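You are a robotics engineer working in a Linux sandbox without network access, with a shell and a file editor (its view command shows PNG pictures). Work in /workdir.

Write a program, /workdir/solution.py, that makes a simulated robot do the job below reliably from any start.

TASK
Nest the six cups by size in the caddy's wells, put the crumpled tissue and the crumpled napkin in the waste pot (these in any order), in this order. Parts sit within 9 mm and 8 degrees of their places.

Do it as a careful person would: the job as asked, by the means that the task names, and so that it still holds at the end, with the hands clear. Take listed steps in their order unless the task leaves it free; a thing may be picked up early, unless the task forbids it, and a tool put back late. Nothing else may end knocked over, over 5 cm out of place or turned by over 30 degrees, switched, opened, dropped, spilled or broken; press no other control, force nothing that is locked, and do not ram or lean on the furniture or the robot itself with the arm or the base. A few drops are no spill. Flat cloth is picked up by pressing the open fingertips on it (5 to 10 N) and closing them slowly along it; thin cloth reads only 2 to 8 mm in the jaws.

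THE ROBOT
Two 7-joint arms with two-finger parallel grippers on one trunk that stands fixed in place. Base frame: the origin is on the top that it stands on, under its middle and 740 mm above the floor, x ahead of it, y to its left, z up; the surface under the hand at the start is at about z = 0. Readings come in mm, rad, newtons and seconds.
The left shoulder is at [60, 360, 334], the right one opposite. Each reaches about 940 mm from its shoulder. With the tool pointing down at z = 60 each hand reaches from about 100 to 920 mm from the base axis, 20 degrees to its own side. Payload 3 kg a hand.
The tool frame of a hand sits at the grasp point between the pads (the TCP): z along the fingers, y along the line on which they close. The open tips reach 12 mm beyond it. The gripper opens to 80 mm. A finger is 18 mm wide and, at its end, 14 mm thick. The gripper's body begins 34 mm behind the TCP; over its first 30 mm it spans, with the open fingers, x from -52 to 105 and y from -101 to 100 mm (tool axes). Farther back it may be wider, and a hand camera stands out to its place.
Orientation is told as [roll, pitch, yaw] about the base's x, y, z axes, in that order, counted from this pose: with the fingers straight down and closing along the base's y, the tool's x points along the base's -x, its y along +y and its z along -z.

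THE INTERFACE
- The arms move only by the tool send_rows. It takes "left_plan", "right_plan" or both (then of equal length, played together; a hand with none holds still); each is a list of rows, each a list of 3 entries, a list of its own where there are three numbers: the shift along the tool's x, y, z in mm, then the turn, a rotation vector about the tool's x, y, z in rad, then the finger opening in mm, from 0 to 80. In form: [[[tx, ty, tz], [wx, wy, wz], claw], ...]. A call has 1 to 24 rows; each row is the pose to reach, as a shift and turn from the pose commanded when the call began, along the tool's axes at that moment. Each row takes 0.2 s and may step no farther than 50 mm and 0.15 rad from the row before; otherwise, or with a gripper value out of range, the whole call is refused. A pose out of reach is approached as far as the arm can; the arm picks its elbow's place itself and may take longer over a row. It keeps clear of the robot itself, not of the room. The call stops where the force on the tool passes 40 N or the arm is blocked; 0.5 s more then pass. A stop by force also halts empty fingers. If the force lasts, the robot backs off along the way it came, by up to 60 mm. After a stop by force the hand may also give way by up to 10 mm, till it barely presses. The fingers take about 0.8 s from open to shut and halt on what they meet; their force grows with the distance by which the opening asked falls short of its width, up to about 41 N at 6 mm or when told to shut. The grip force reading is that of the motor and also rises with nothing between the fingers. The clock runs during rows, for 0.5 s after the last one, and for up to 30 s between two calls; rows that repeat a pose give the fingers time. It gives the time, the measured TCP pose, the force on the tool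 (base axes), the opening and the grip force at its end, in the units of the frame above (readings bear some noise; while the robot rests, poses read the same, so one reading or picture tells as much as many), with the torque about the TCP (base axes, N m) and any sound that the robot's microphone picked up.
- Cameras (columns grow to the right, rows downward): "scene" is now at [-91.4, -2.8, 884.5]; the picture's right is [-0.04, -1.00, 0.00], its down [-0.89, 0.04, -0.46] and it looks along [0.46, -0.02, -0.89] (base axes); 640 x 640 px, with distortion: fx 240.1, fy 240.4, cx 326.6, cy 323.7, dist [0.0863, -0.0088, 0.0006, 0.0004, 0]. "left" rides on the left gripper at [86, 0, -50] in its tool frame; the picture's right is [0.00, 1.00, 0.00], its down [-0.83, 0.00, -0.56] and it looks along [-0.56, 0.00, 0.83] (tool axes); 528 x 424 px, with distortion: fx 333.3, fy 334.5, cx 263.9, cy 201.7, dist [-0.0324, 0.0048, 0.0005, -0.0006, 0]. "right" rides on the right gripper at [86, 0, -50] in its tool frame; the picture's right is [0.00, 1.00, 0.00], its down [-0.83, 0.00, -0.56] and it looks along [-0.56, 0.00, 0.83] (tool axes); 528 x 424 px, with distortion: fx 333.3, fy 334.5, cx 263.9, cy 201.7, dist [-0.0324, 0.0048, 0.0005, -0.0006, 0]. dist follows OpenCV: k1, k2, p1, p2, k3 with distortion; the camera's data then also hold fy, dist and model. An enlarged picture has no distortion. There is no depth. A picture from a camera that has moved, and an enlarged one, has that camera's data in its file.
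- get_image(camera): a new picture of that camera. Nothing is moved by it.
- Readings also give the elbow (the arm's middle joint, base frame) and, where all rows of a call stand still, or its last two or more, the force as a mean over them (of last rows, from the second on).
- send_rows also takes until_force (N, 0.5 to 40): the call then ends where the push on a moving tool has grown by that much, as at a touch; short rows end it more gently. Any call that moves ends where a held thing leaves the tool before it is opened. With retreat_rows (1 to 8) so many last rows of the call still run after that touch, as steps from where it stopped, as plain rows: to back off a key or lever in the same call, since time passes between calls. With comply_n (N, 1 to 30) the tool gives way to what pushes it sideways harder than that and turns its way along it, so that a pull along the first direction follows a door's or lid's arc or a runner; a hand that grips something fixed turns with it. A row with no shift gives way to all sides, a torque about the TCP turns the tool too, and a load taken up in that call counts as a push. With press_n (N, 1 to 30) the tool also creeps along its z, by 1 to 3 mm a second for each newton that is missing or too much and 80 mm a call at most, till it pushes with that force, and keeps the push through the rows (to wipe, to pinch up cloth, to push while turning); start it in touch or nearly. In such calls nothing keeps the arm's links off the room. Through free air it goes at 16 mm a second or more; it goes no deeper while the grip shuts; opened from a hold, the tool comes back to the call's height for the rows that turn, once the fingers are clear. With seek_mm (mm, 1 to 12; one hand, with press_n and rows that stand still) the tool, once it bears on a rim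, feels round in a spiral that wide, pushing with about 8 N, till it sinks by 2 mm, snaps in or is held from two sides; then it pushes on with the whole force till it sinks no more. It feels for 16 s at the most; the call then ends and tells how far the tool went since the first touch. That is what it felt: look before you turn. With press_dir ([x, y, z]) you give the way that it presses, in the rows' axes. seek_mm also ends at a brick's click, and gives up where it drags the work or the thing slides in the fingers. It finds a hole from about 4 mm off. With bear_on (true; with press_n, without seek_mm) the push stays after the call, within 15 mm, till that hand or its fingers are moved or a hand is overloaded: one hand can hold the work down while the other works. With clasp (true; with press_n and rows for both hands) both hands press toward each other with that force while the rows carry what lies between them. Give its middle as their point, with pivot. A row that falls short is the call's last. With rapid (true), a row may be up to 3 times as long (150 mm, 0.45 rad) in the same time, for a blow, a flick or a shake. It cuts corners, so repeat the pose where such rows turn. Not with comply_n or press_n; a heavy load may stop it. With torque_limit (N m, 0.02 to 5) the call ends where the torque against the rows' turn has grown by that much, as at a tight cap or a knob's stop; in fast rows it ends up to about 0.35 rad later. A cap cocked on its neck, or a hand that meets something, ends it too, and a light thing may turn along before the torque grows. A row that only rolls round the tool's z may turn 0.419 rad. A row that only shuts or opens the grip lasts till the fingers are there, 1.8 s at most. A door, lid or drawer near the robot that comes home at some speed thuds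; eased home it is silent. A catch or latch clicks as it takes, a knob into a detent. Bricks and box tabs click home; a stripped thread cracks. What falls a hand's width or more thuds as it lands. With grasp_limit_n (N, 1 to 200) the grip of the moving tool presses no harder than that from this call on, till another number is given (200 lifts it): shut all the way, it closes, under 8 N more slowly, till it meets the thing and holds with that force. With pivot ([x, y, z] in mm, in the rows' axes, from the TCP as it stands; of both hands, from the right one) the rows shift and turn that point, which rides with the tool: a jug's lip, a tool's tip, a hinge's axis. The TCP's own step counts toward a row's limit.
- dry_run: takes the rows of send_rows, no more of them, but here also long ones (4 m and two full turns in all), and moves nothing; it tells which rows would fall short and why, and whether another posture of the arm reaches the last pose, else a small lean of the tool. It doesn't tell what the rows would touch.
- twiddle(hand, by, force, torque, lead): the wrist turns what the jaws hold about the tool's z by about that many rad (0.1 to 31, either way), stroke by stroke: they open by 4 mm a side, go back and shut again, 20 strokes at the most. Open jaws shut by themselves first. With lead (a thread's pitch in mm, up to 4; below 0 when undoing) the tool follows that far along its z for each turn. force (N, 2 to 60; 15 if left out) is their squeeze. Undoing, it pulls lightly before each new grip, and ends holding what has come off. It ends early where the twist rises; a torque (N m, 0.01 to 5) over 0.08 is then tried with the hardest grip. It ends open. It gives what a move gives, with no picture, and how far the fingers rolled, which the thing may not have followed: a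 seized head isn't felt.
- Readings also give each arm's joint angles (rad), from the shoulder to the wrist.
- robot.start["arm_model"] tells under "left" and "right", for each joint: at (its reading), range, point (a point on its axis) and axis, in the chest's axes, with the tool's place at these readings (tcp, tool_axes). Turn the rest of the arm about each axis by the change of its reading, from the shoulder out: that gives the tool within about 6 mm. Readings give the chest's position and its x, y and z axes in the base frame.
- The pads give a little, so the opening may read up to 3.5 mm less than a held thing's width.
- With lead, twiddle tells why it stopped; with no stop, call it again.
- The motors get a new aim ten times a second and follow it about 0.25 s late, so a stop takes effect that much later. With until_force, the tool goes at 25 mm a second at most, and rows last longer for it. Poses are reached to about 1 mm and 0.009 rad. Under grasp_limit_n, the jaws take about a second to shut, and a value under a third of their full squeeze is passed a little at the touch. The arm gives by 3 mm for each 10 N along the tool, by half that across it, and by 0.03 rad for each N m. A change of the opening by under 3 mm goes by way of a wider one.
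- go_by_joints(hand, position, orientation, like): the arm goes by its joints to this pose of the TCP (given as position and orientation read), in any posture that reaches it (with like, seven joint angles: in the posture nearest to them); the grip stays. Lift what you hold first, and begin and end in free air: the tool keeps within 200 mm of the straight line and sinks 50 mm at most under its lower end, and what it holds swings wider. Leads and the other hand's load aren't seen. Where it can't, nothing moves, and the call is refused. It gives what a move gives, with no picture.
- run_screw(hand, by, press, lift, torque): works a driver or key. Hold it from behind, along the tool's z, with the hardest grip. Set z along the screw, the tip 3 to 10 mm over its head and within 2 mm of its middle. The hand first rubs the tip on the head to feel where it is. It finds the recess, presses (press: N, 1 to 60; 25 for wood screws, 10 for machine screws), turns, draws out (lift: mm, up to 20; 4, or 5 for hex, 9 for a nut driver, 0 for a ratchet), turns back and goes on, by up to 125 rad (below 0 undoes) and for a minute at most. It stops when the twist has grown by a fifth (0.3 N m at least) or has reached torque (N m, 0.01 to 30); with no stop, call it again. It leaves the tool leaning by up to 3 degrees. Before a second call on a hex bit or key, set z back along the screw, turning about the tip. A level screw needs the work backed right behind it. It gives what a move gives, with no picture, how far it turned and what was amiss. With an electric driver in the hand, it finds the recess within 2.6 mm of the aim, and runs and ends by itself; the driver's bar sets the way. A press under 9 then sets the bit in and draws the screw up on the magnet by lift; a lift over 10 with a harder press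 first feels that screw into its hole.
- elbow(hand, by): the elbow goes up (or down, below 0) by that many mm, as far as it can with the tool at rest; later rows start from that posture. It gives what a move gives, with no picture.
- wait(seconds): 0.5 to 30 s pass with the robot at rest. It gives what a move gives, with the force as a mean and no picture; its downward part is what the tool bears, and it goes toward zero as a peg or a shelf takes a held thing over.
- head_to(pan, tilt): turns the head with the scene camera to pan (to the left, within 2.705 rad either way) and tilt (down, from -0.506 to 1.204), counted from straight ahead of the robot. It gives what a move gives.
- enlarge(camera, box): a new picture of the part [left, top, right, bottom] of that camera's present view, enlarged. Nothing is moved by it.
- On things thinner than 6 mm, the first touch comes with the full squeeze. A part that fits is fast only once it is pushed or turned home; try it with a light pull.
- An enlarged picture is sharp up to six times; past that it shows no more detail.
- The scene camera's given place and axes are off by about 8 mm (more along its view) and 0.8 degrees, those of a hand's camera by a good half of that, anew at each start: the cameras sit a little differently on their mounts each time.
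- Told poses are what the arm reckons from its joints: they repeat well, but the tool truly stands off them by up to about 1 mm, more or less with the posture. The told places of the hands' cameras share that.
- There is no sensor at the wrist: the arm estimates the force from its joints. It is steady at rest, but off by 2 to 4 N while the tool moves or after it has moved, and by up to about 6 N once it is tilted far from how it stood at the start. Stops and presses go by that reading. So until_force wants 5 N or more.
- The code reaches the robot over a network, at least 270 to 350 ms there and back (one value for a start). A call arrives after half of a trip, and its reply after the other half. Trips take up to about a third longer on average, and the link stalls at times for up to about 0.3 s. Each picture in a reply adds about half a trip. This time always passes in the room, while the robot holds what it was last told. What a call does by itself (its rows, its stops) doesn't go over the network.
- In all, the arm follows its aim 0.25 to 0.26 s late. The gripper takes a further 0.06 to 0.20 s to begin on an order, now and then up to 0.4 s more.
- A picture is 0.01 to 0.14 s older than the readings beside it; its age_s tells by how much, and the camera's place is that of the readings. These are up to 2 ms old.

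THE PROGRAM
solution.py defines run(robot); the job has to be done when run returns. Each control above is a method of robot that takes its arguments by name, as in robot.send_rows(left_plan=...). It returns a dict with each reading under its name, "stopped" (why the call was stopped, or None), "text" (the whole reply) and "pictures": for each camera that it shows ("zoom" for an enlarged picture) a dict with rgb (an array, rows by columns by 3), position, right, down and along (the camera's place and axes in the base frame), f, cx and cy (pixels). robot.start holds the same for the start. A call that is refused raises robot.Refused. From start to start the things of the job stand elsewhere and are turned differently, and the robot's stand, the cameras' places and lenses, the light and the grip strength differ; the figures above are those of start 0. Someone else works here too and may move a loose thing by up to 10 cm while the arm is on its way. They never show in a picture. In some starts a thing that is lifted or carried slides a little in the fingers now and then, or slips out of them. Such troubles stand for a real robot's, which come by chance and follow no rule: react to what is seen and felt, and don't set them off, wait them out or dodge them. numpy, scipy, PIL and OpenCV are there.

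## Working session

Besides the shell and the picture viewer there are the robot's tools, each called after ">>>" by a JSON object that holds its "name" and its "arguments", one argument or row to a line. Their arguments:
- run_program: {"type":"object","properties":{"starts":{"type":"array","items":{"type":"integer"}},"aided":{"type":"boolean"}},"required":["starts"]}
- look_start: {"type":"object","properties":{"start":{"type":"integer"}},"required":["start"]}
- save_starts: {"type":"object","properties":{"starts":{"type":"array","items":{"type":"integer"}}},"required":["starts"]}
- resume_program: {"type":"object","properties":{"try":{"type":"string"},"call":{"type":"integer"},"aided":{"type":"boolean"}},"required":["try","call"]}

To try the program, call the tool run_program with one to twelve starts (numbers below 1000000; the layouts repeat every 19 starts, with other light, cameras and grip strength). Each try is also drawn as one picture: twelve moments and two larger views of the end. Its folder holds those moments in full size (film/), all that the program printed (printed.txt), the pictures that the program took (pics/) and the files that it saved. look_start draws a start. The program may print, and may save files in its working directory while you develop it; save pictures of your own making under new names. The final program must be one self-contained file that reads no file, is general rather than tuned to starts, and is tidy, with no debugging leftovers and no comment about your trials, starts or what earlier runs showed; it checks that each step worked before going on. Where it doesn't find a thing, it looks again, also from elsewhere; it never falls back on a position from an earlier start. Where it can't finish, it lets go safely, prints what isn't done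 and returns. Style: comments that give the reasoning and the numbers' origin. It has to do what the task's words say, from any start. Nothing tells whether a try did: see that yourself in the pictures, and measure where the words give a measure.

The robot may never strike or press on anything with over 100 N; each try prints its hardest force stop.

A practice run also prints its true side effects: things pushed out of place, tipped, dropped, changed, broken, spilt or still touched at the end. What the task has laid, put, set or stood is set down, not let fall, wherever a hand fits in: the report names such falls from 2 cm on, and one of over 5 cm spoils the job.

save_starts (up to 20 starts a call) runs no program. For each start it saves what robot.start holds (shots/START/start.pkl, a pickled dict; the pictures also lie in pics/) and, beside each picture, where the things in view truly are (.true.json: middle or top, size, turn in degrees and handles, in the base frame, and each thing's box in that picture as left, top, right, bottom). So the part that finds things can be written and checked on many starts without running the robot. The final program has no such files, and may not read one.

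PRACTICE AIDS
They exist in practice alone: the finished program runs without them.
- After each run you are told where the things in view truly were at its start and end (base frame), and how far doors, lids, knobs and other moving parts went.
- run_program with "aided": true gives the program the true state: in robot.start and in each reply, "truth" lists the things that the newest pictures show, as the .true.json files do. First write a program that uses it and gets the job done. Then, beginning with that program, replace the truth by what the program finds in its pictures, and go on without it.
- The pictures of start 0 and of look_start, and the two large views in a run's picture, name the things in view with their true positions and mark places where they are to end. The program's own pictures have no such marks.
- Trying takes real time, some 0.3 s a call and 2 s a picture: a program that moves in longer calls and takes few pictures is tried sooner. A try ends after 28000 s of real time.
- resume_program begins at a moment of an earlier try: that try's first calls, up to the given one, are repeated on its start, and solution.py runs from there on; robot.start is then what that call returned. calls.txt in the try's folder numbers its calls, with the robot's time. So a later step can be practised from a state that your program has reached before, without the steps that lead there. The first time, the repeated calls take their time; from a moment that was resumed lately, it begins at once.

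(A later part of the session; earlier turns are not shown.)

View /workdir/m.png

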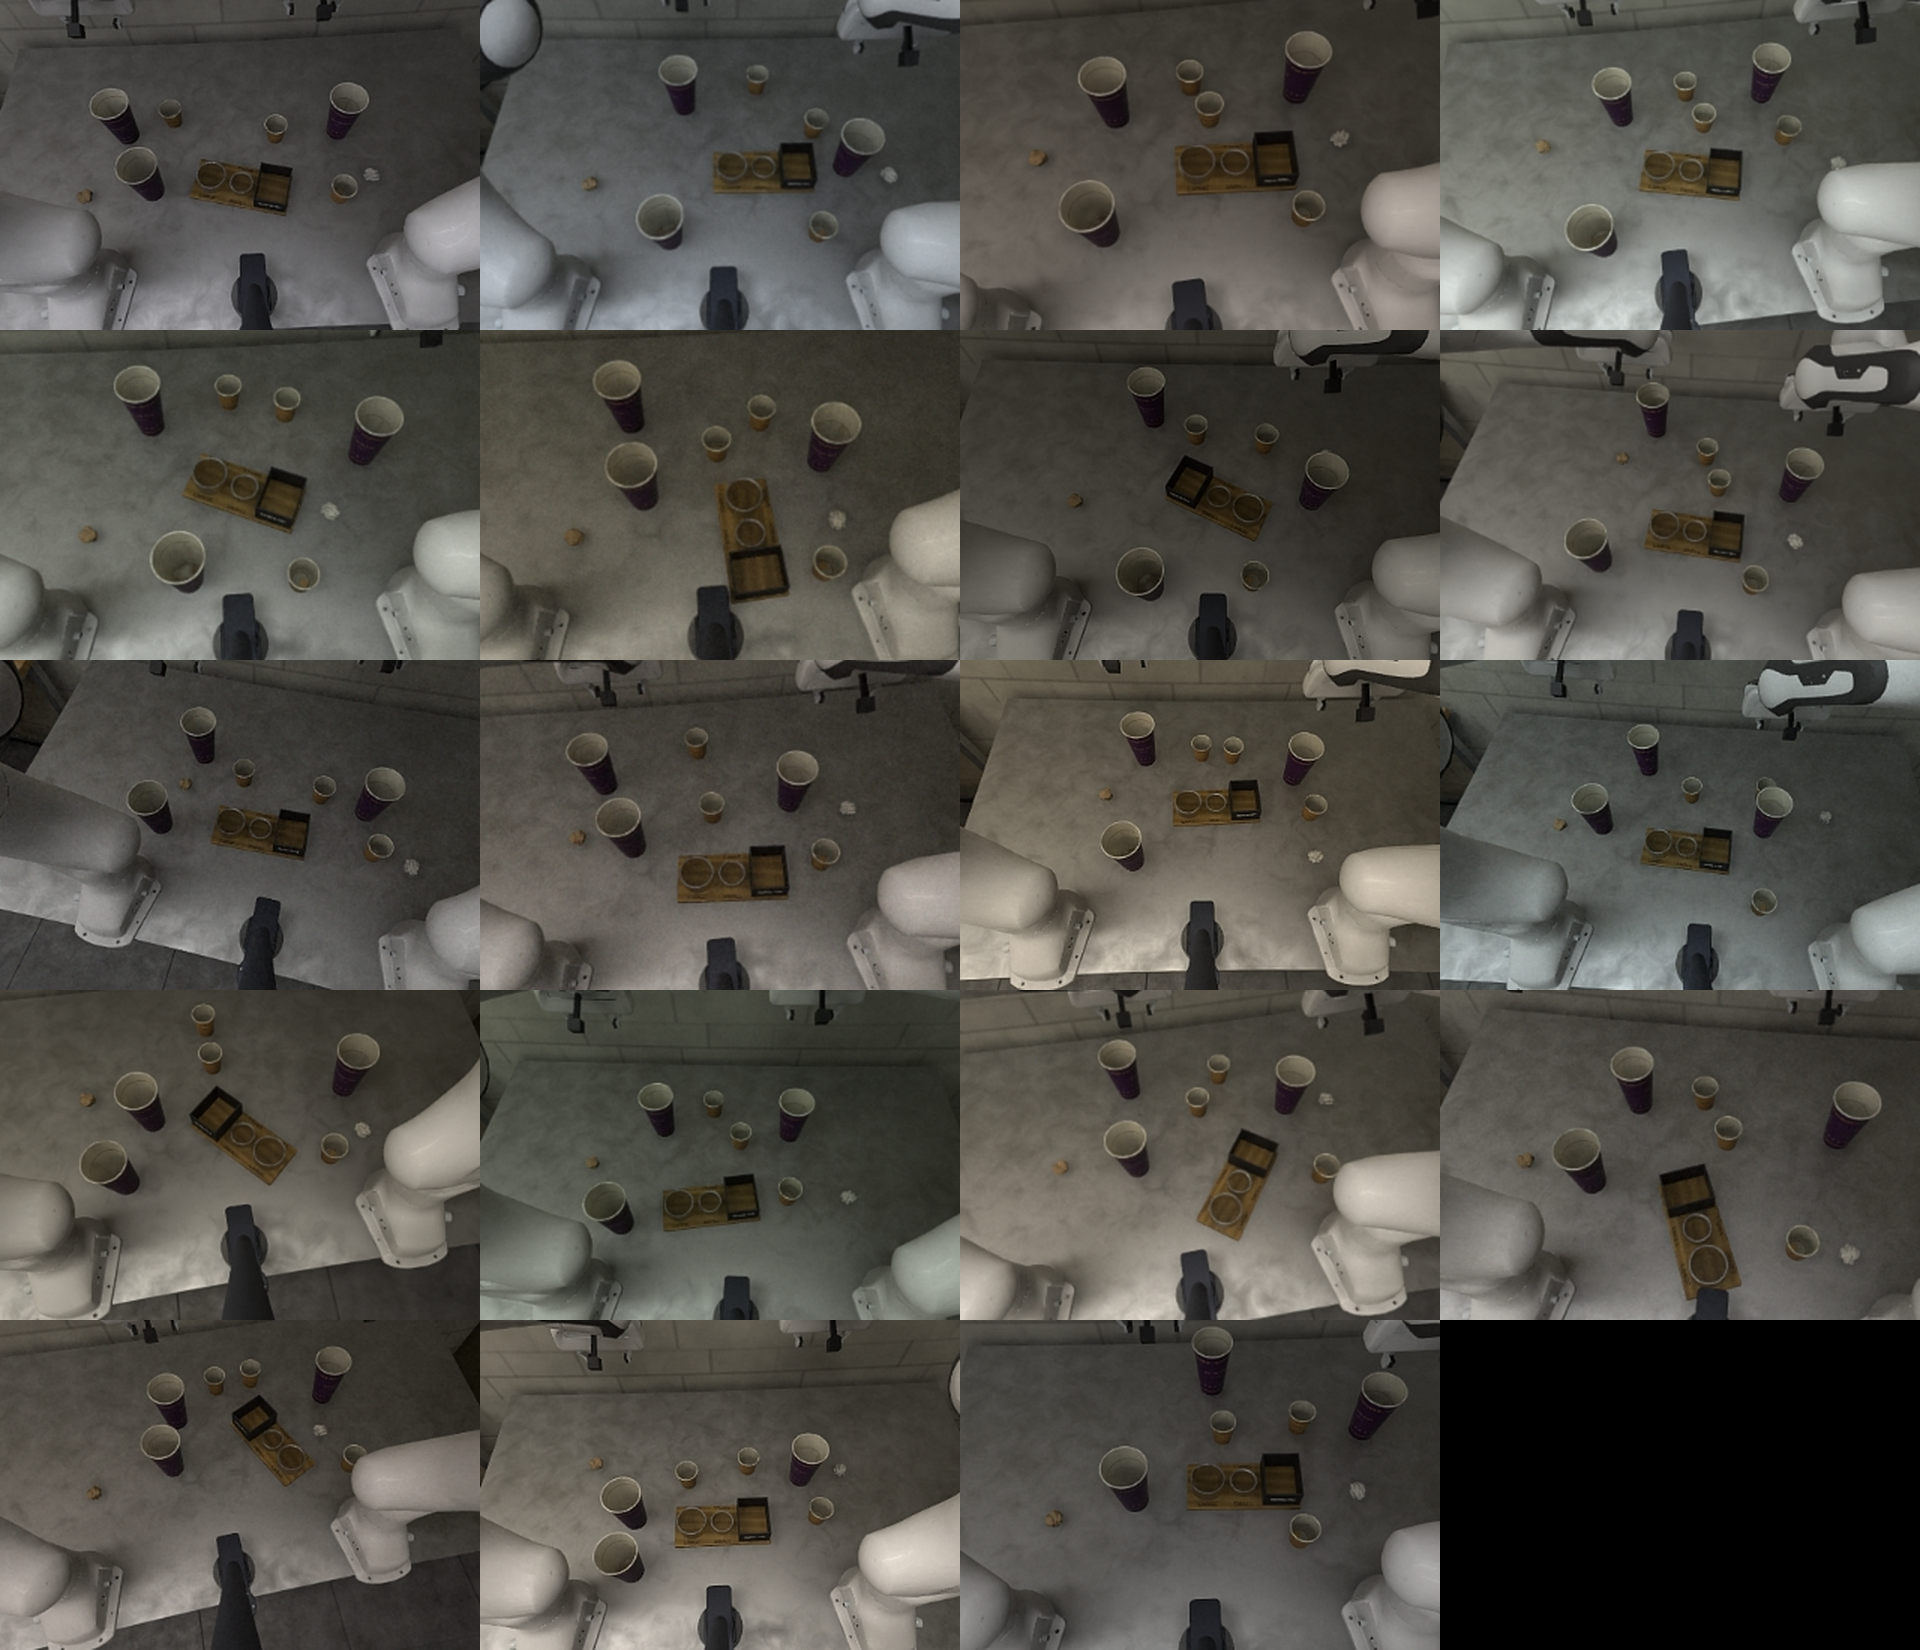

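```bash
cd /workdir; cat > solution.py <<'EOF'
import numpy as np, pickle, json
from scipy.spatial.transform import Rotation as Rot
R0=np.diag([-1.,1,-1])
def ori(rpy): return Rot.from_euler('xyz',rpy).as_matrix()@R0
class B:
    def __init__(s,r): s.r=r; s.st=r.start
    def pose(s,h): return np.array(s.st[h+'_position']),ori(s.st[h+'_orientation'])
    def move(s,h,p,R,g=80,step=45,**k):
        p0,R_=s.pose(h); d=R_.T@(np.array(p)-p0); w=Rot.from_matrix(R_.T@R).as_rotvec()
        n=int(max(1,np.ceil(np.linalg.norm(d)/step),np.ceil(np.linalg.norm(w)/.13)))
        rows=[[list(d*i/n),list(w*i/n),g] for i in range(1,n+1)]
        s.st=s.r.send_rows(**{h+'_plan':rows},**k); print(s.st['text'][:1500], list(s.st['pictures'])); return s.st
def run(robot):
    b=B(robot)
    print(json.dumps(robot.start.get('truth')))
    for box in ([200,250,420,380],[280,310,370,380],[210,270,290,360]):
        r=robot.enlarge(camera='scene',box=box)
        print(r['text'],{k:(v if k!='rgb' else v.shape) for k,v in r['pictures']['zoom'].items()})
    b.move('right',[330,-30,300],ori([0,0.5,0]))
    r=robot.get_image(camera='right'); print(r.keys(), r['text'])
    b.move('right',[330,-10,180],ori([0,0.5,0]))
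    r=robot.get_image(camera='right')
    b.move('right',[200,-10,130],ori([0,0.0,0]))
    r=robot.get_image(camera='right')
    b.move('right',[400,-100,300],ori([0,0.0,0]))
    b.move('left',[445,329,220],ori([0,0.0,0]))
    r=robot.get_image(camera='left')
    b.move('left',[330,249,230],ori([0,0.5,0]))
    r=robot.get_image(camera='left')
    print(json.dumps(r.get('truth')))
EOF
```

```text
(no output)
```

>>> {"name": "run_program", "arguments": {
  "starts": [0],
  "aided": true
}}

```text
start 0: the program ran to its end; ended at 16 s after 14 calls; force stops 0; side effects: none; picture: runs/002_start0/film.png
truly, at the start (base frame, mm): cup caddy middle [268.0, 17.0, 35.0], turned -105.0 degrees; small used cup middle [232.0, -232.0, 34.0], turned 120.0 degrees; small used cup middle [483.0, 203.0, 34.0], turned -9.0 degrees; small used cup middle [417.0, -82.0, 34.0], turned -69.0 degrees; large used cup middle [273.0, 249.0, 78.0], turned 168.0 degrees; large used cup middle [445.0, 329.0, 78.0], turned 38.0 degrees; large used cup middle [427.0, -258.0, 78.0], turned -11.0 degrees; crumpled tissue middle [282.0, -323.0, 14.0], turned 74.0 degrees; waste pot top [247.0, -61.0, 14.0], turned -105.0 degrees; crumpled napkin middle [263.0, 416.0, 12.0], turned -51.0 degrees
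truly, at the end (base frame, mm): cup caddy middle [268.0, 17.0, 35.0], turned -105.0 degrees; small used cup middle [232.0, -232.0, 34.0], turned 120.0 degrees; small used cup middle [483.0, 203.0, 34.0], turned -9.0 degrees; small used cup middle [417.0, -82.0, 34.0], turned -69.0 degrees; large used cup middle [273.0, 249.0, 78.0], turned 168.0 degrees; large used cup middle [445.0, 329.0, 78.0], turned 38.0 degrees; large used cup middle [427.0, -258.0, 78.0], turned -11.0 degrees; crumpled tissue middle [282.0, -323.0, 14.0], turned 74.0 degrees; waste pot top [247.0, -61.0, 14.0], turned -105.0 degrees; crumpled napkin middle [263.0, 416.0, 12.0], turned -51.0 degrees
t_finger_gap: 80.1
right_finger_force: 0.0
right_joint angles: [0.452, -0.321, 0.192, 2.499, 0.077, 0.962, 0.586]
right_elbow: [33.0, -356.0, 659.0]
left joints allow a turn about the tool's z of: [4.538, -2.793]
chest position: [-0.2, -0.2, 334.0]
chest axes: [[1.0, 0.0001, 0.0], [-0.0001, 1.0, 0.0], [0.0, 0.0, 1.0]]
head pan, tilt: [-0.04, 1.089] []
time_s: 14.9
left_position: [330.2, 249.2, 230.7]
left_orientation: [-0.002, 0.499, 0.002]
left_force: [-0.4, 0.5, 0.0]
left_moment: [0.22, 0.07, -0.28]
left_finger_gap: 80.1
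left_finger_force: 0.0
left_joint angles: [0.164, -0.339, 0.136, 2.67, 0.188, 1.297, 0.187]
left_elbow: [30.0, 353.1, 659.1]
right_position: [401.6, -100.1, 299.0]
right_orientation: [0.0, 0.004, 0.004]
right_force: [0.9, 1.3, -1.0]
right_moment: [-0.12, 0.12, 0.0]
right_finger_gap: 80.1
right_finger_force: 0.0
right_joint angles: [0.452, -0.321, 0.192, 2.499, 0.077, 0.962, 0.586]
right_elbow: [31.9, -356.2, 659.0]
left joints allow a turn about the tool's z of: [4.014, -1.92]
chest position: [-0.2, -0.2, 334.0]
chest axes: [[1.0, 0.0, 0.0], [0.0, 1.0, 0.0], [0.0, 0.0, 1.0]]
head pan, tilt: [-0.04, 1.089] []
[{"name": "cup caddy", "centre": [268.0, 17.0, 35.0], "size": [250.0, 112.0, 69.0], "yaw": -105.0, "tilt": 0, "foot_top_z": [0.0, 69.0]}, {"name": "small used cup", "centre": [232.0, -232.0, 34.0], "size": [62.0, 59.0, 68.0], "yaw": 120.0, "tilt": 0, "foot_top_z": [0.0, 68.0]}, {"name": "small used cup", "centre": [483.0, 203.0, 34.0], "size": [62.0, 59.0, 68.0], "yaw": -9.0, "tilt": 0, "foot_top_z": [0.0, 68.0]}, {"name": "small used cup", "centre": [417.0, -82.0, 34.0], "size": [62.0, 59.0, 68.0], "yaw": -69.0, "tilt": 0, "foot_top_z": [0.0, 68.0]}, {"name": "large used cup", "centre": [273.0, 249.0, 78.0], "size": [93.0, 93.0, 155.0], "yaw": 168.0, "tilt": 0, "foot_top_z": [0.0, 155.0]}, {"name": "large used cup", "centre": [445.0, 329.0, 78.0], "size": [93.0, 93.0, 155.0], "yaw": 38.0, "tilt": 0, "foot_top_z": [0.0, 155.0]}, {"name": "large used cup", "centre": [427.0, -258.0, 78.0], "size": [93.0, 93.0, 155.0], "yaw": -11.0, "tilt": 0, "foot_top_z": [0.0, 155.0]}, {"name": "crumpled tissue", "centre": [282.0, -323.0, 14.0], "size": [41.0, 35.0, 27.0], "yaw": 74.0, "tilt": 0, "foot_top_z": [0.0, 28.0]}, {"name": "waste pot", "top": [247.0, -61.0, 14.0], "size": [70.0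, 90.0], "yaw": -105.0}, {"name": "crumpled napkin", "centre": [263.0, 416.0, 12.0], "size": [39.0, 35.0, 24.0], "yaw": -51.0, "tilt": 0, "foot_top_z": [0.0, 24.0]}]
```

```bash
cd /workdir; ls -R runs/002_start0; cat runs/002_start0/calls.txt; grep -v "^left\|^right\|^chest\|^head" runs/002_start0/printed.txt | cut -c1-600; cat runs/002_start0/pics/*zoom*.json | head -c 1500
```

```text
runs/002_start0:
calls.txt
film
film.png
pics
printed.txt
solution.py

runs/002_start0/film:
00_0s.png
01_0s.png
02_6s.png
03_6s.png
04_6s.png
05_6s.png
06_11s.png
07_11s.png
08_11s.png
09_11s.png
10_16s.png
11_16s.png

runs/002_start0/pics:
000_left.json
000_left.png
000_right.json
000_right.png
000_scene.json
000_scene.png
001_zoom.json
001_zoom.png
002_zoom.json
002_zoom.png
003_zoom.json
003_zoom.png
005_right.json
005_right.png
008_right.json
008_right.png
010_right.json
010_right.png
014_left.json
014_left.png
016_left.json
016_left.png
1 0.2 s enlarge
2 0.8 s enlarge
3 1.3 s enlarge
4 3.7 s send_rows
5 4.1 s get_image
6 5.7 s send_rows
7 6.1 s get_image
8 8.0 s send_rows
9 8.3 s get_image
10 10.9 s send_rows
11 12.7 s send_rows
12 13.0 s get_image
13 14.9 s send_rows
14 15.2 s get_image
[{"name": "cup caddy", "centre": [268.0, 17.0, 35.0], "size": [250.0, 112.0, 69.0], "yaw": -105.0, "tilt": 0, "foot_top_z": [0.0, 69.0]}, {"name": "small used cup", "centre": [232.0, -232.0, 34.0], "size": [62.0, 59.0, 68.0], "yaw": 120.0, "tilt": 0, "foot_top_z": [0.0, 68.0]}, {"name": "small used cup", "centre": [483.0, 203.0, 34.0], "size": [62.0, 59.0, 68.0], "yaw": -9.0, "tilt": 0, "foot_top_z": [0.0, 68.0]}, {"name": "small used cup", "centre": [417.0, -82.0, 34.0], "size": [62.0, 59.0, 68.0], "yaw": -69.0, "tilt": 0, "foot_top_z": [0.0, 68.0]}, {"name": "large used cup", "centre": [273.
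2.96 times; it has an f, cx and cy of its own {'position': array([-91.4,  -2.7, 884.5]), 'right': array([-0.0401, -0.9992,  0.    ]), 'down': array([-0.8859,  0.0355, -0.4625]), 'along': array([ 0.4622, -0.0185, -0.8866]), 'f': 711.0, 'cx': 366.9, 'cy': 345.2, 'age_s': 0.041, 'rgb': (640, 640, 3)}
7.13 times; it has an f, cx and cy of its own {'position': array([-91.4,  -2.7, 884.5]), 'right': array([-0.04  , -0.9992,  0.    ]), 'down': array([-0.8859,  0.0355, -0.4625]), 'along': array([ 0.4622, -0.0185, -0.8866]), 'f': 1712.2, 'cx': 331.3, 'cy': 169.3, 'age_s': 0.024, 'rgb': (640, 640, 3)}
7.15 times; it has an f, cx and cy of its own {'position': array([-91.4,  -2.7, 884.5]), 'right': array([-0.04  , -0.9992,  0.    ]), 'down': array([-0.8859,  0.0355, -0.4625]), 'along': array([ 0.4622, -0.0185, -0.8866]), 'f': 1717.8, 'cx': 859.6, 'cy': 381.6, 'age_s': 0.021, 'rgb': (640, 640, 3)}
time_s: 3.7
dict_keys(['stopped', 'text', 'taken', 'truth', 'pictures']) taken
time_s: 5.7
time_s: 8.0
time_s: 10.9
time_s: 12.7
time_s: 14.9
[{"name": "cup caddy", "centre": [268.0, 17.0, 35.0], "size": [250.0, 112.0, 69.0], "yaw": -105.0, "tilt": 0, "foot_top_z": [0.0, 69.0]}, {"name": "small used cup", "centre": [232.0, -232.0, 34.0], "size": [62.0, 59.0, 68.0], "yaw": 120.0, "tilt": 0, "foot_top_z": [0.0, 68.0]}, {"name": "small used cup", "centre": [483.0, 203.0, 34.0], "size": [62.0, 59.0, 68.0], "yaw": -9.0, "tilt": 0, "foot_top_z": [0.0, 68.0]}, {"name": "small used cup", "centre": [417.0, -82.0, 34.0], "size": [62.0, 59.0, 68.0], "yaw": -69.0, "tilt": 0, "foot_top_z": [0.0, 68.0]}, {"name": "large used cup", "centre": [273.
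{"position": [-91.4, -2.7, 884.5], "right": [-0.0401, -0.9992, 0.0], "down": [-0.8859, 0.0355, -0.4625], "along": [0.4622, -0.0185, -0.8866], "f": 711.0, "cx": 366.9, "cy": 345.2, "age_s": 0.041}{"position": [-91.4, -2.7, 884.5], "right": [-0.04, -0.9992, 0.0], "down": [-0.8859, 0.0355, -0.4625], "along": [0.4622, -0.0185, -0.8866], "f": 1712.2, "cx": 331.3, "cy": 169.3, "age_s": 0.024}{"position": [-91.4, -2.7, 884.5], "right": [-0.04, -0.9992, 0.0], "down": [-0.8859, 0.0355, -0.4625], "along": [0.4622, -0.0185, -0.8866], "f": 1717.8, "cx": 859.6, "cy": 381.6, "age_s": 0.021}
```

View /workdir/runs/002_start0/film.png

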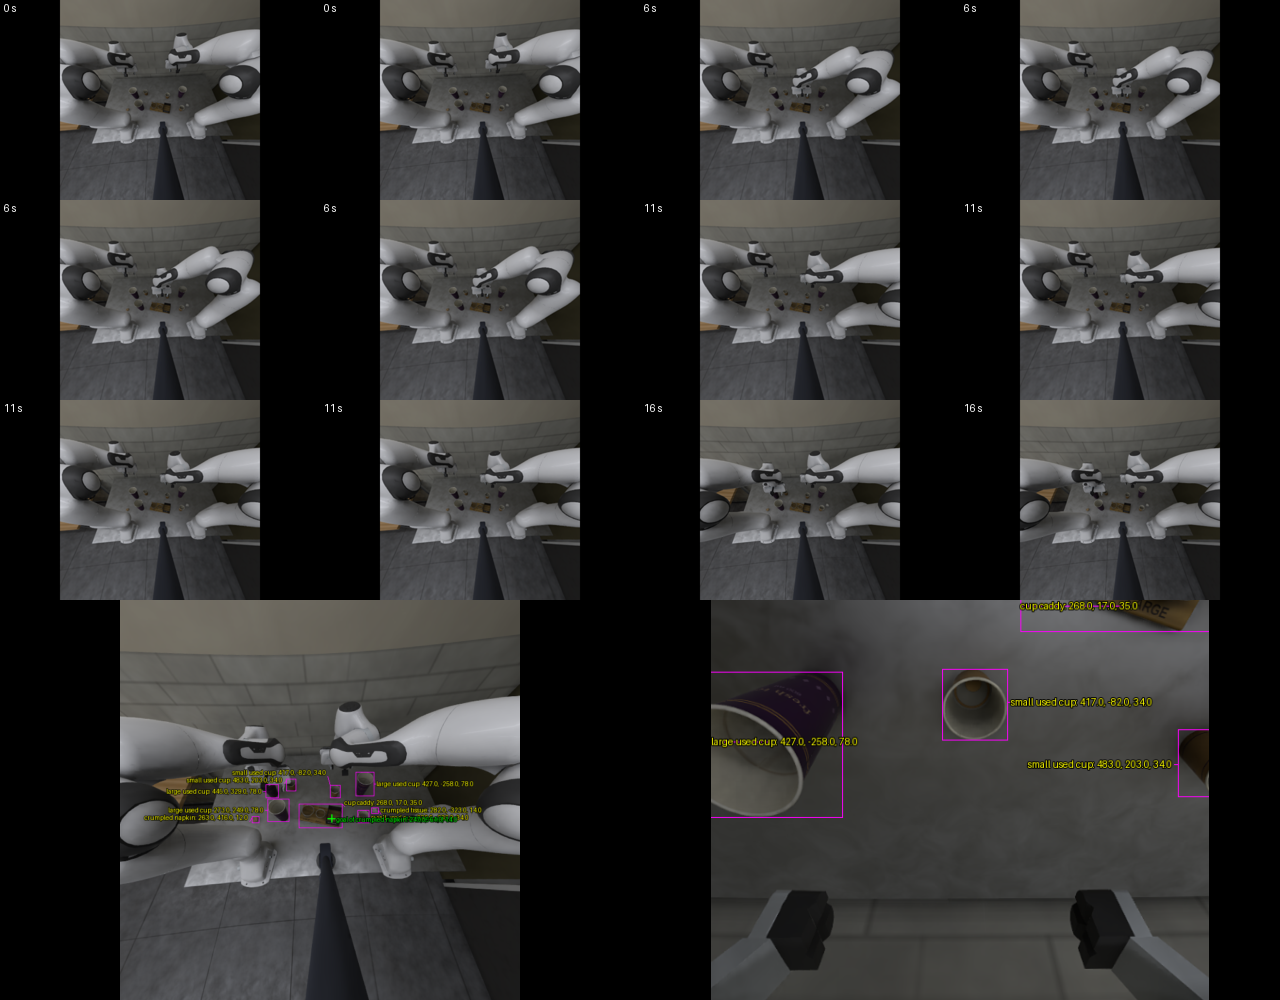

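```bash
cd /workdir; cat > mont.py <<'EOF'
import sys,cv2,numpy as np
def mont(files,out='m.png',cols=3,w=640,gain=1.6):
    ims=[]
    for f in files:
        im=cv2.imread(f) if isinstance(f,str) else f
        s=w/im.shape[1]; im=cv2.resize(im,None,fx=s,fy=s,interpolation=cv2.INTER_CUBIC)
        im=np.clip(im*float(gain),0,255).astype(np.uint8)
        if isinstance(f,str): cv2.putText(im,f.split('/')[-1][:-4],(4,14),0,.5,(0,255,255),1)
        ims.append(im)
    rows=[]
    for i in range(0,len(ims),cols):
        r=ims[i:i+cols]; h=max(x.shape[0] for x in r)
        R=np.zeros((h,w*cols,3),np.uint8)
        for j,x in enumerate(r): R[:x.shape[0],j*w:j*w+x.shape[1]]=x[:,:w]
        rows.append(R)
    cv2.imwrite(out,np.vstack(rows))
if __name__=='__main__':
    mont(sys.argv[3:],cols=int(sys.argv[1]),w=int(sys.argv[2]))
EOF
cd runs/002_start0/pics; python3 ../../../mont.py 3 640 001_zoom.png 002_zoom.png 003_zoom.png 005_right.png 008_right.png 010_right.png 014_left.png 016_left.png; mv m.png ../../..
```

```text
(no output)
```

View /workdir/m.png

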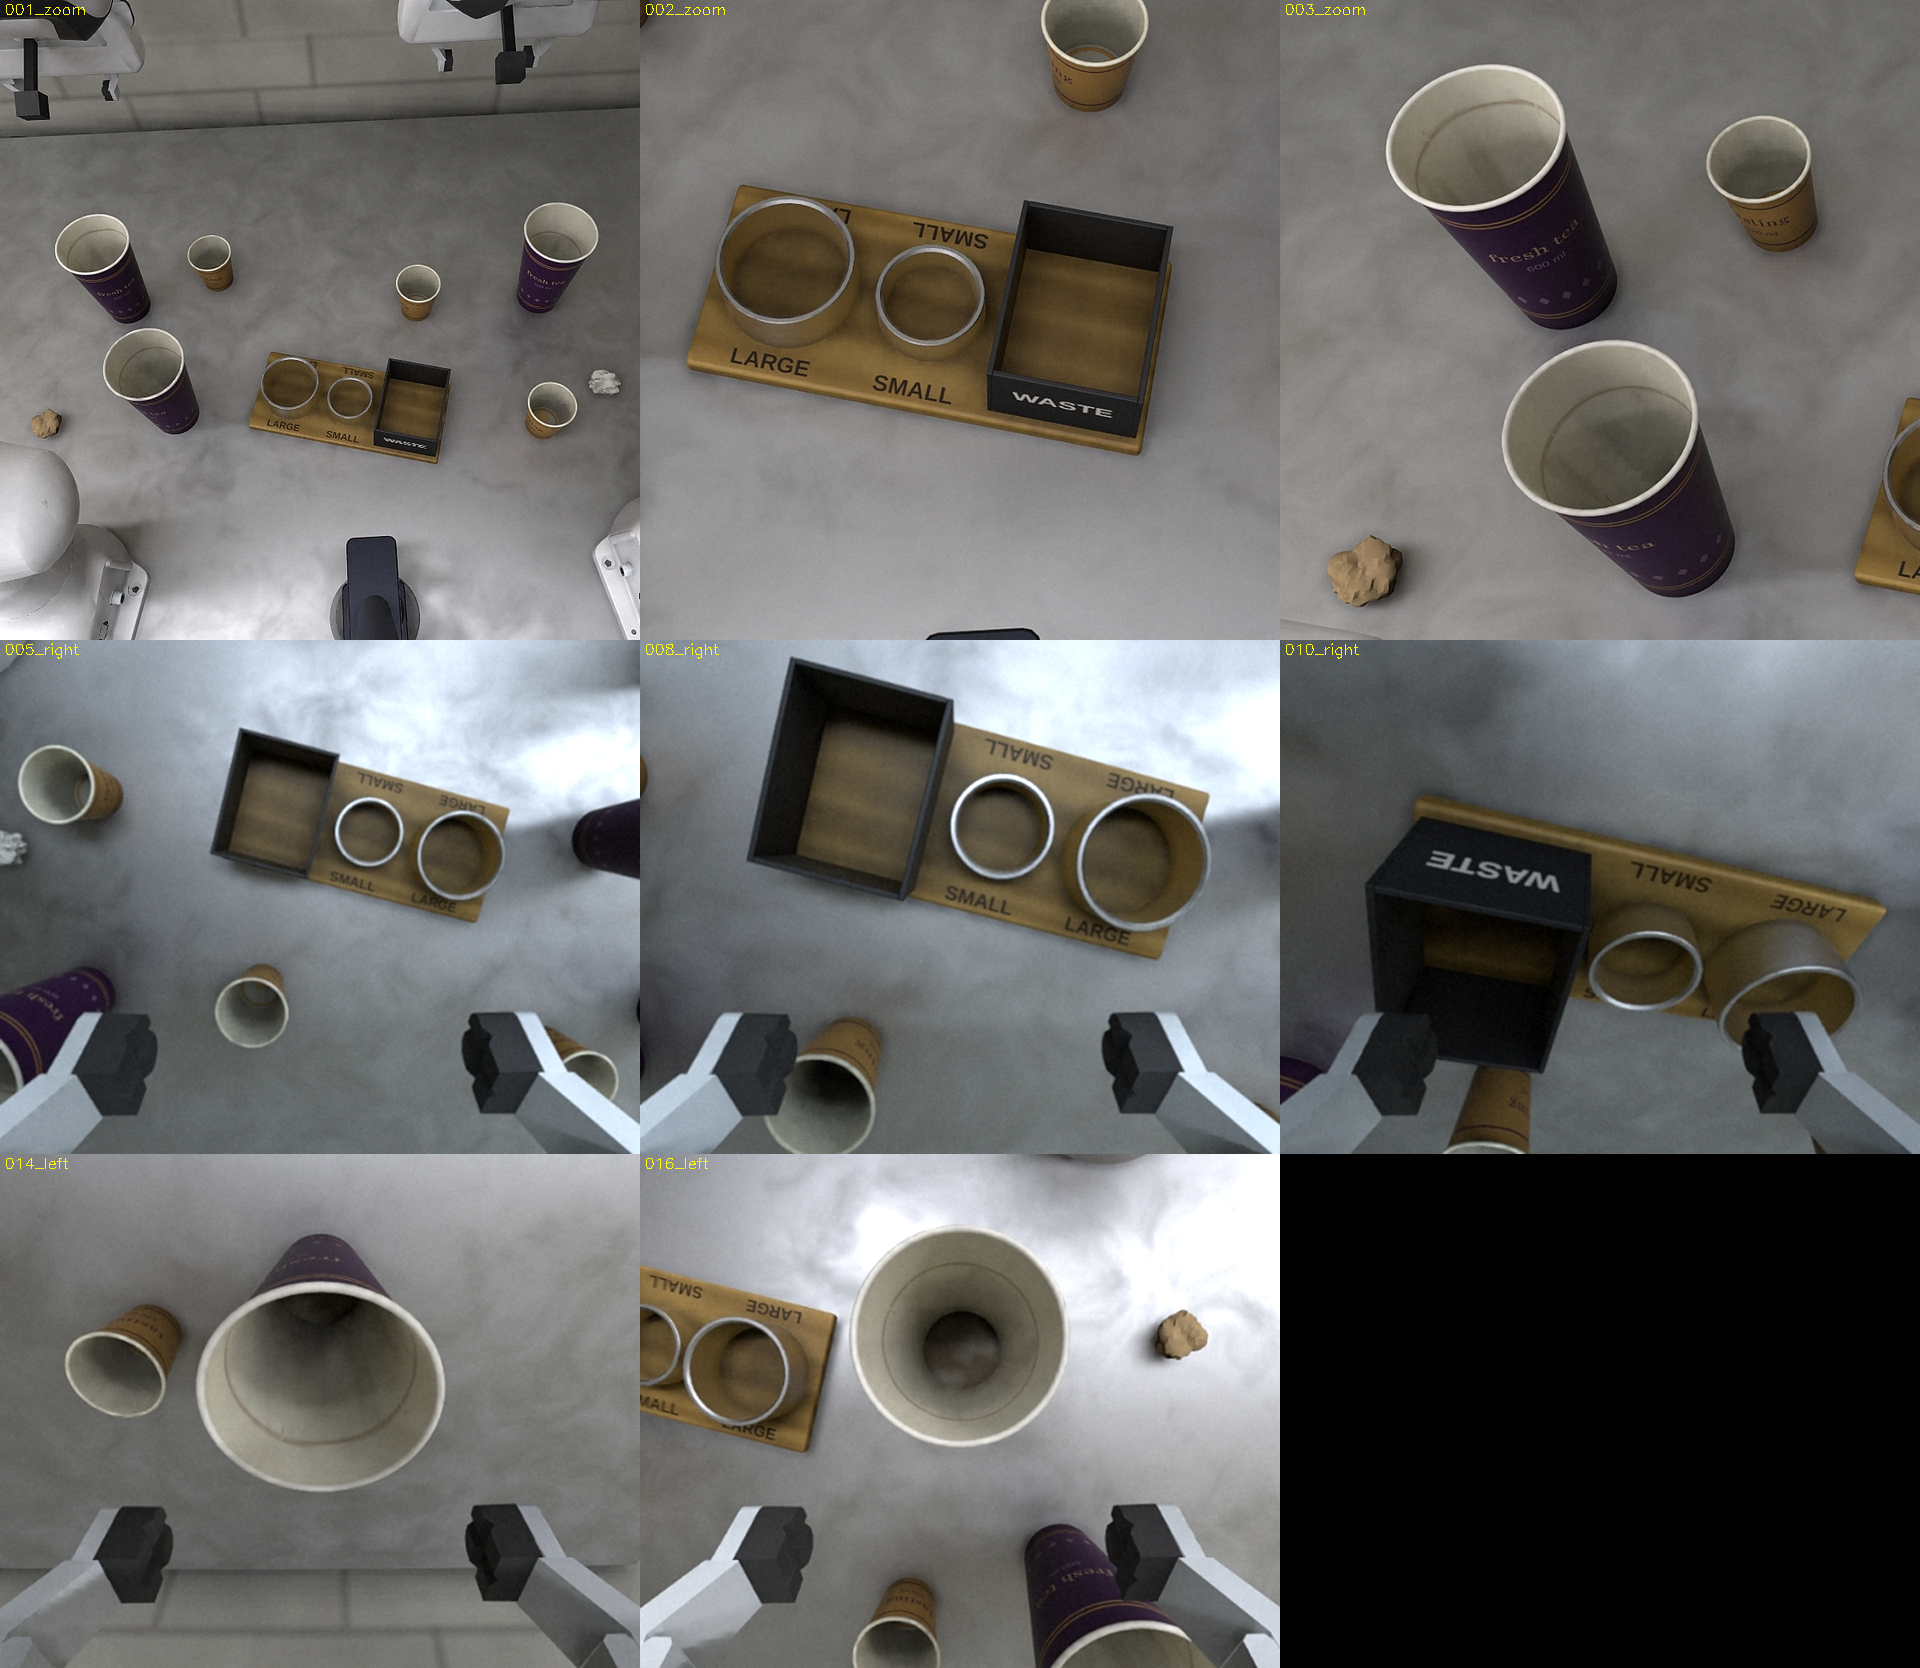

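```bash
cd /workdir; cat > geo.py <<'EOF'
import json,cv2,numpy as np
from scipy.spatial.transform import Rotation as Rot
def load(f):
    d=json.load(open(f+'.json')); d['rgb']=cv2.imread(f+'.png')[:,:,::-1].copy(); return d
def proj(d,P,delta=None):
    R=np.array([d['right'],d['down'],d['along']]); q=(np.asarray(P,float)-d['position'])@R.T
    if delta is not None: q=Rot.from_rotvec(delta[3:]).apply(q-delta[:3])
    x=q[...,0]/q[...,2]; y=q[...,1]/q[...,2]
    if 'dist' in d:
        k1,k2,p1,p2,k3=d['dist']; r2=x*x+y*y; s=1+k1*r2+k2*r2*r2
        x,y=x*s+2*p1*x*y+p2*(r2+2*x*x),y*s+p1*(r2+2*y*y)+2*p2*x*y
    return np.stack([d['cx']+d['f']*x,d['cy']+d.get('fy',d['f'])*y],-1)
EOF
cat > t1.py <<'EOF'
from geo import *
from scipy.optimize import least_squares
# hand-picked points in the montage (640 px wide tiles)
s=528/640
V={'002_zoom':(1,640,0),'005_right':(s,0,640),'008_right':(s,640,640),'010_right':(s,1280,640)}
D={k:load('runs/002_start0/pics/'+k) for k in V}
yaw=np.radians(-105); u=np.array([np.cos(yaw),np.sin(yaw),0]); v=np.array([-u[1],u[0],0]); c=np.array([268,17,0])
def W(a,b,z): return c+np.outer(a,u)+np.outer(b,v)+np.outer(z*np.ones_like(a),[0,0,1])
import mont
out=[]
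t=np.linspace(0,2*np.pi,60)
for k,d in D.items():
    im=cv2.resize(d['rgb'][:,:,::-1],None,fx=2,fy=2,interpolation=cv2.INTER_CUBIC)
    def dr(P): cv2.polylines(im,[np.round((proj(d,P)*2+.5)*16).astype(np.int32)],True,(0,160,0),1,cv2.LINE_AA,4)
    dr(W(np.array([-125,125,125,-125.]),np.array([-56,-56,56,56.]),14))
    dr(W(81+np.array([-38,38,38,-38.]),np.array([-48,-48,48,48.]),69))
    dr(W(-78+37*np.cos(t),37*np.sin(t),59)); dr(W(2+28*np.cos(t),28*np.sin(t),42))
    out.append(im)
mont.mont(out,cols=2,w=800)
EOF
python3 t1.py
```

```text
(no output)
```

View /workdir/m.png

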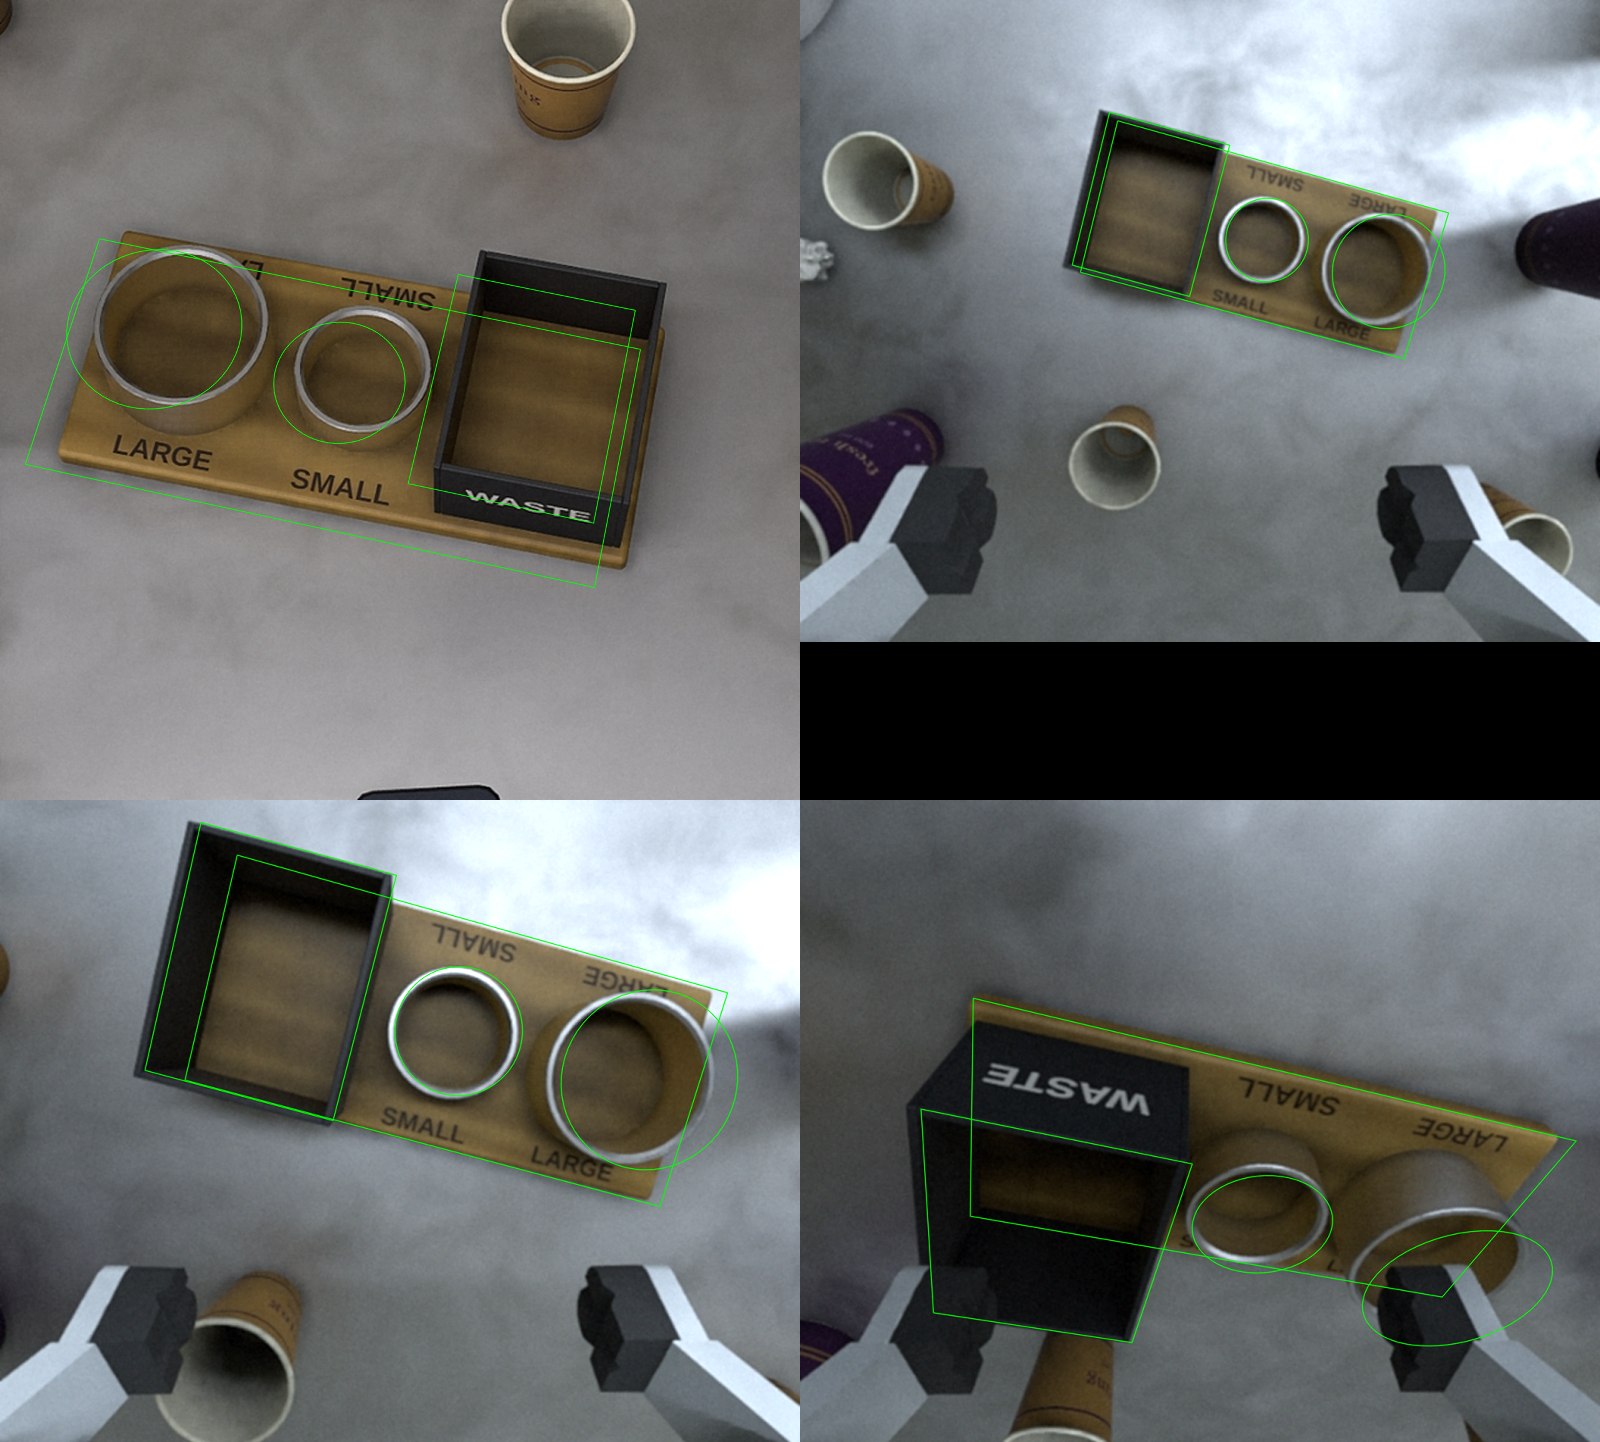

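```bash
cd /workdir; cat > t2.py <<'EOF'
from geo import *
from scipy.optimize import least_squares
from scipy.ndimage import map_coordinates,gaussian_filter1d
D={k:load('runs/002_start0/pics/'+k) for k in ['002_zoom','005_right','008_right','010_right']}
yaw=np.radians(-105); u=np.array([np.cos(yaw),np.sin(yaw),0]); v=np.array([-u[1],u[0],0]); c=np.array([268,17,0])
def W(a,b,z): return c+np.outer(a,u)+np.outer(b,v)+np.outer(z*np.ones_like(a),[0,0,1])
s=528/800
# manual points (tile px)
pot={'002_zoom':np.array([[481,251],[667,283],[629,503],[433,468]])*.8,
 '005_right':(np.array([[1227,143],[1188,296],[1063,267],[1100,110]])-[800,0])*s,
 '008_right':(np.array([[392,874],[331,1124],[135,1075],[189,822]])-[0,800])*s,
 '010_right':(np.array([[1188,1162],[1132,1341],[919,1314],[908,1102]])-[800,800])*s}
sg={'002_zoom':[(-1,1),(1,1),(1,-1),(-1,-1)],'r':[(-1,-1),(-1,1),(1,1),(1,-1)]}
board={'002_zoom':(np.array([[125,231],[57,452],[627,563]])*.8,[(-1,1),(-1,-1),(1,-1)]),
'005_right':((np.array([[1439,211],[1397,353]])-[800,0])*s,[(-1,-1),(-1,1)]),
'008_right':((np.array([[713,992],[653,1199]])-[0,800])*s,[(-1,-1),(-1,1)]),
'010_right':((np.array([[1559,1137],[970,1001]])-[800,800])*s,[(-1,-1),(1,-1)])}
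ringL={'002_zoom':np.array([[97,325],[190,249],[265,318],[172,402]])*.8,'005_right':(np.array([[1325,268],[1378,215],[1428,268],[1377,321]])-[800,0])*s,'008_right':(np.array([[550,1075],[632,994],[710,1078],[628,1159]])-[0,800])*s,'010_right':(np.array([[1353,1278],[1400,1228],[1460,1211],[1518,1246]])-[800,800])*s}
ringS={'002_zoom':np.array([[297,370],[365,310],[428,368],[360,429]])*.8,'005_right':(np.array([[1222,240],[1262,199],[1303,240],[1262,280]])-[800,0])*s,'008_right':(np.array([[392,1032],[453,970],[516,1032],[453,1094]])-[0,800])*s,'010_right':(np.array([[1190,1217],[1262,1167],[1327,1210],[1255,1259]])-[800,800])*s}
t=np.linspace(0,2*np.pi,1500)
def res(p):
    r=[]
    pa,pw,pl,ph,La,Lr,Lz,Sa,Sr,Sz,bl,bw=p[:12]
    for k,d in D.items():
        de=p[12:18] if 'zoom' in k else p[18:24]
        g=np.array(sg.get(k,sg['r']),float)
        r+=list((proj(d,W(pa+g[:,0]*pw,g[:,1]*pl,ph),de)-pot[k]).ravel())
        g=np.array(board[k][1],float)
        r+=list((proj(d,W(g[:,0]*bl,g[:,1]*bw,13),de)-board[k][0]).ravel())
        for pts,(a,rr,z) in ((ringL[k],(La,Lr,Lz)),(ringS[k],(Sa,Sr,Sz))):
            q=proj(d,W(a+rr*np.cos(t),rr*np.sin(t),z),de); m=q.mean(0)
            for x in pts:
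                i=np.argmin(np.linalg.norm(q-x,axis=1)); tt=q[(i+1)%1499]-q[i-1]; n=np.array([tt[1],-tt[0]])/np.linalg.norm(tt)
                r.append((x-q[i])@n)
    r+=list(p[12:15]/8)+list(p[15:18]/.014)+list(p[18:21]/4)+list(p[21:24]/.008)+[(ph-69)*3,(bl-125)*3,(bw-56)*3]
    return np.array(r)
p0=np.r_[81,38,48,69,-76,35,55,2,28,40,125,56,np.zeros(12)]
o=least_squares(res,p0,loss='soft_l1',diff_step=None,x_scale=np.r_[np.ones(15),[.003]*3,1,1,1,[.003]*3])
np.set_printoptions(precision=3,suppress=True)
print(o.x,np.std(o.fun))
EOF
python3 t2.py
```

```text
[ 81.203  39.944  49.528  69.156 -78.673  35.578  50.252  -0.207  27.958
  37.28  124.815  55.169   0.231   3.086   0.326   0.005   0.012  -0.024
   2.159  -0.631  -3.166   0.004  -0.003  -0.007] 0.9772452141341456
```

```bash
cd /workdir; cat > exp_base.py <<'EOF'
import numpy as np, pickle, json
from scipy.spatial.transform import Rotation as Rot
np.set_printoptions(precision=1,suppress=True)
R0=np.diag([-1.,1,-1])
def ori(rpy): return Rot.from_euler('xyz',rpy).as_matrix()@R0
class B:
    def __init__(s,r): s.r=r; s.st=r.start; s.g={'left':80,'right':80}
    def pose(s,h): return np.array(s.st[h+'_position']),ori(s.st[h+'_orientation'])
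    def move(s,h,p,R=None,g=None,step=35,tag='',**k):
        p0,R_=s.pose(h)
        if R is None: R=R_
        if g is not None: s.g[h]=g
        d=R_.T@(np.array(p)-p0); w=Rot.from_matrix(R_.T@R).as_rotvec()
        n=int(min(24,max(1,np.ceil(np.linalg.norm(d)/step),np.ceil(np.linalg.norm(w)/.13))))
        rows=[[list(d*i/n),list(w*i/n),s.g[h]] for i in range(1,n+1)]
        s.st=s.r.send_rows(**{h+'_plan':rows},**k); s.rep(h,tag or 'move',p); return s.st
    def grip(s,h,g,**k):
        s.g[h]=g; s.st=s.r.send_rows(**{h+'_plan':[[[0,0,0],[0,0,0],g]]},**k); s.rep(h,'grip')
    def rep(s,h,tag,p=None):
        t=s.st; ex=[l for l in t['text'].split('\n') if not l.startswith(('left','right','chest','head','time'))]
        print(tag,h,t['time_s'],t[h+'_position'],'' if p is None else np.array(t[h+'_position'])-p,t[h+'_orientation'],'F',t[h+'_force'],'gap',t[h+'_finger_gap'],t[h+'_finger_force'],t['stopped'] or '',ex or '')
    def truth(s,name,cam='scene'):
        r=s.r.get_image(camera=cam)
        print('   T',[(o.get('centre'),o.get('tilt'),o.get('foot_top_z')) for o in r['truth'] if name in o['name']])
        return r['truth']
EOF
cat exp_base.py > solution.py; cat >> solution.py <<'EOF'
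def run(robot):
    b=B(robot); T=robot.start['truth']
    cad=[o for o in T if 'caddy' in o['name']][0]; yaw=np.radians(cad['yaw']); u=np.array([np.cos(yaw),np.sin(yaw)]); c=np.array(cad['centre'][:2])
    S=c; L=c-79*u; P=c+81*u
    b.move('left',[500,400,350]); b.move('right',[500,-300,350])
    for i,(h,p,y,lim) in enumerate([('right',(417,-82),0,10),('left',(483,203),0,10),('right',(232,-232),-1.0,200)]):
        R=ori([0,0,y])
        b.move(h,[*p,230],R); b.move(h,[*p,100],R); robot.get_image(camera=h); b.move(h,[*p,68],R)
        b.grip(h,0,grasp_limit_n=lim); b.truth('small',h)
        b.move(h,[*p,230],R); b.truth('small',h)
        R=ori([0,0,-.26])
        b.move(h,[*S,230],R); b.move(h,[*S,130+i*25],R); b.truth('small',h)
        b.move(h,[*S,80+i*5],R,until_force=6,step=10); b.truth('small',h)
        b.grip(h,80); b.move(h,[*S,230],R); b.truth('small',h)
        b.move(h,[500,400 if h=='left' else -300,350],ori([0,0,0]))
    for i,(h,p,y,lim,tilt) in enumerate([('left',(273,249),0,10,0.1),('left',(445,329),0,200,0.1),('right',(427,-258),0,20,0.0)]):
        sg=1 if h=='left' else -1
        R=ori([-sg*tilt,0,y]); off=np.array([0,sg*44.]); p=np.array(p)+off
        b.move(h,[*p,250],R,g=40); b.move(h,[*p,190],R); robot.get_image(camera=h); b.move(h,[*p,149],R)
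        b.grip(h,0,grasp_limit_n=lim); b.truth('large',h)
        b.move(h,[*p,360],R); b.truth('large',h)
        b.move(h,[*(L+off),360],R); b.move(h,[*(L+off),215 if i==0 else 340],R); b.truth('large',h)
        robot.enlarge(camera='scene',box=[270,290,370,390])
        b.move(h,[*(L+off),160+i*5],R,until_force=6,step=10); b.truth('large',h)
        b.grip(h,25); b.move(h,[*(L+off),300],R); b.truth('large',h)
        b.move(h,[500,400 if h=='left' else -300,350],ori([0,0,0]),g=80)
    robot.enlarge(camera='scene',box=[270,290,370,390])
EOF
```

```text
(no output)
```

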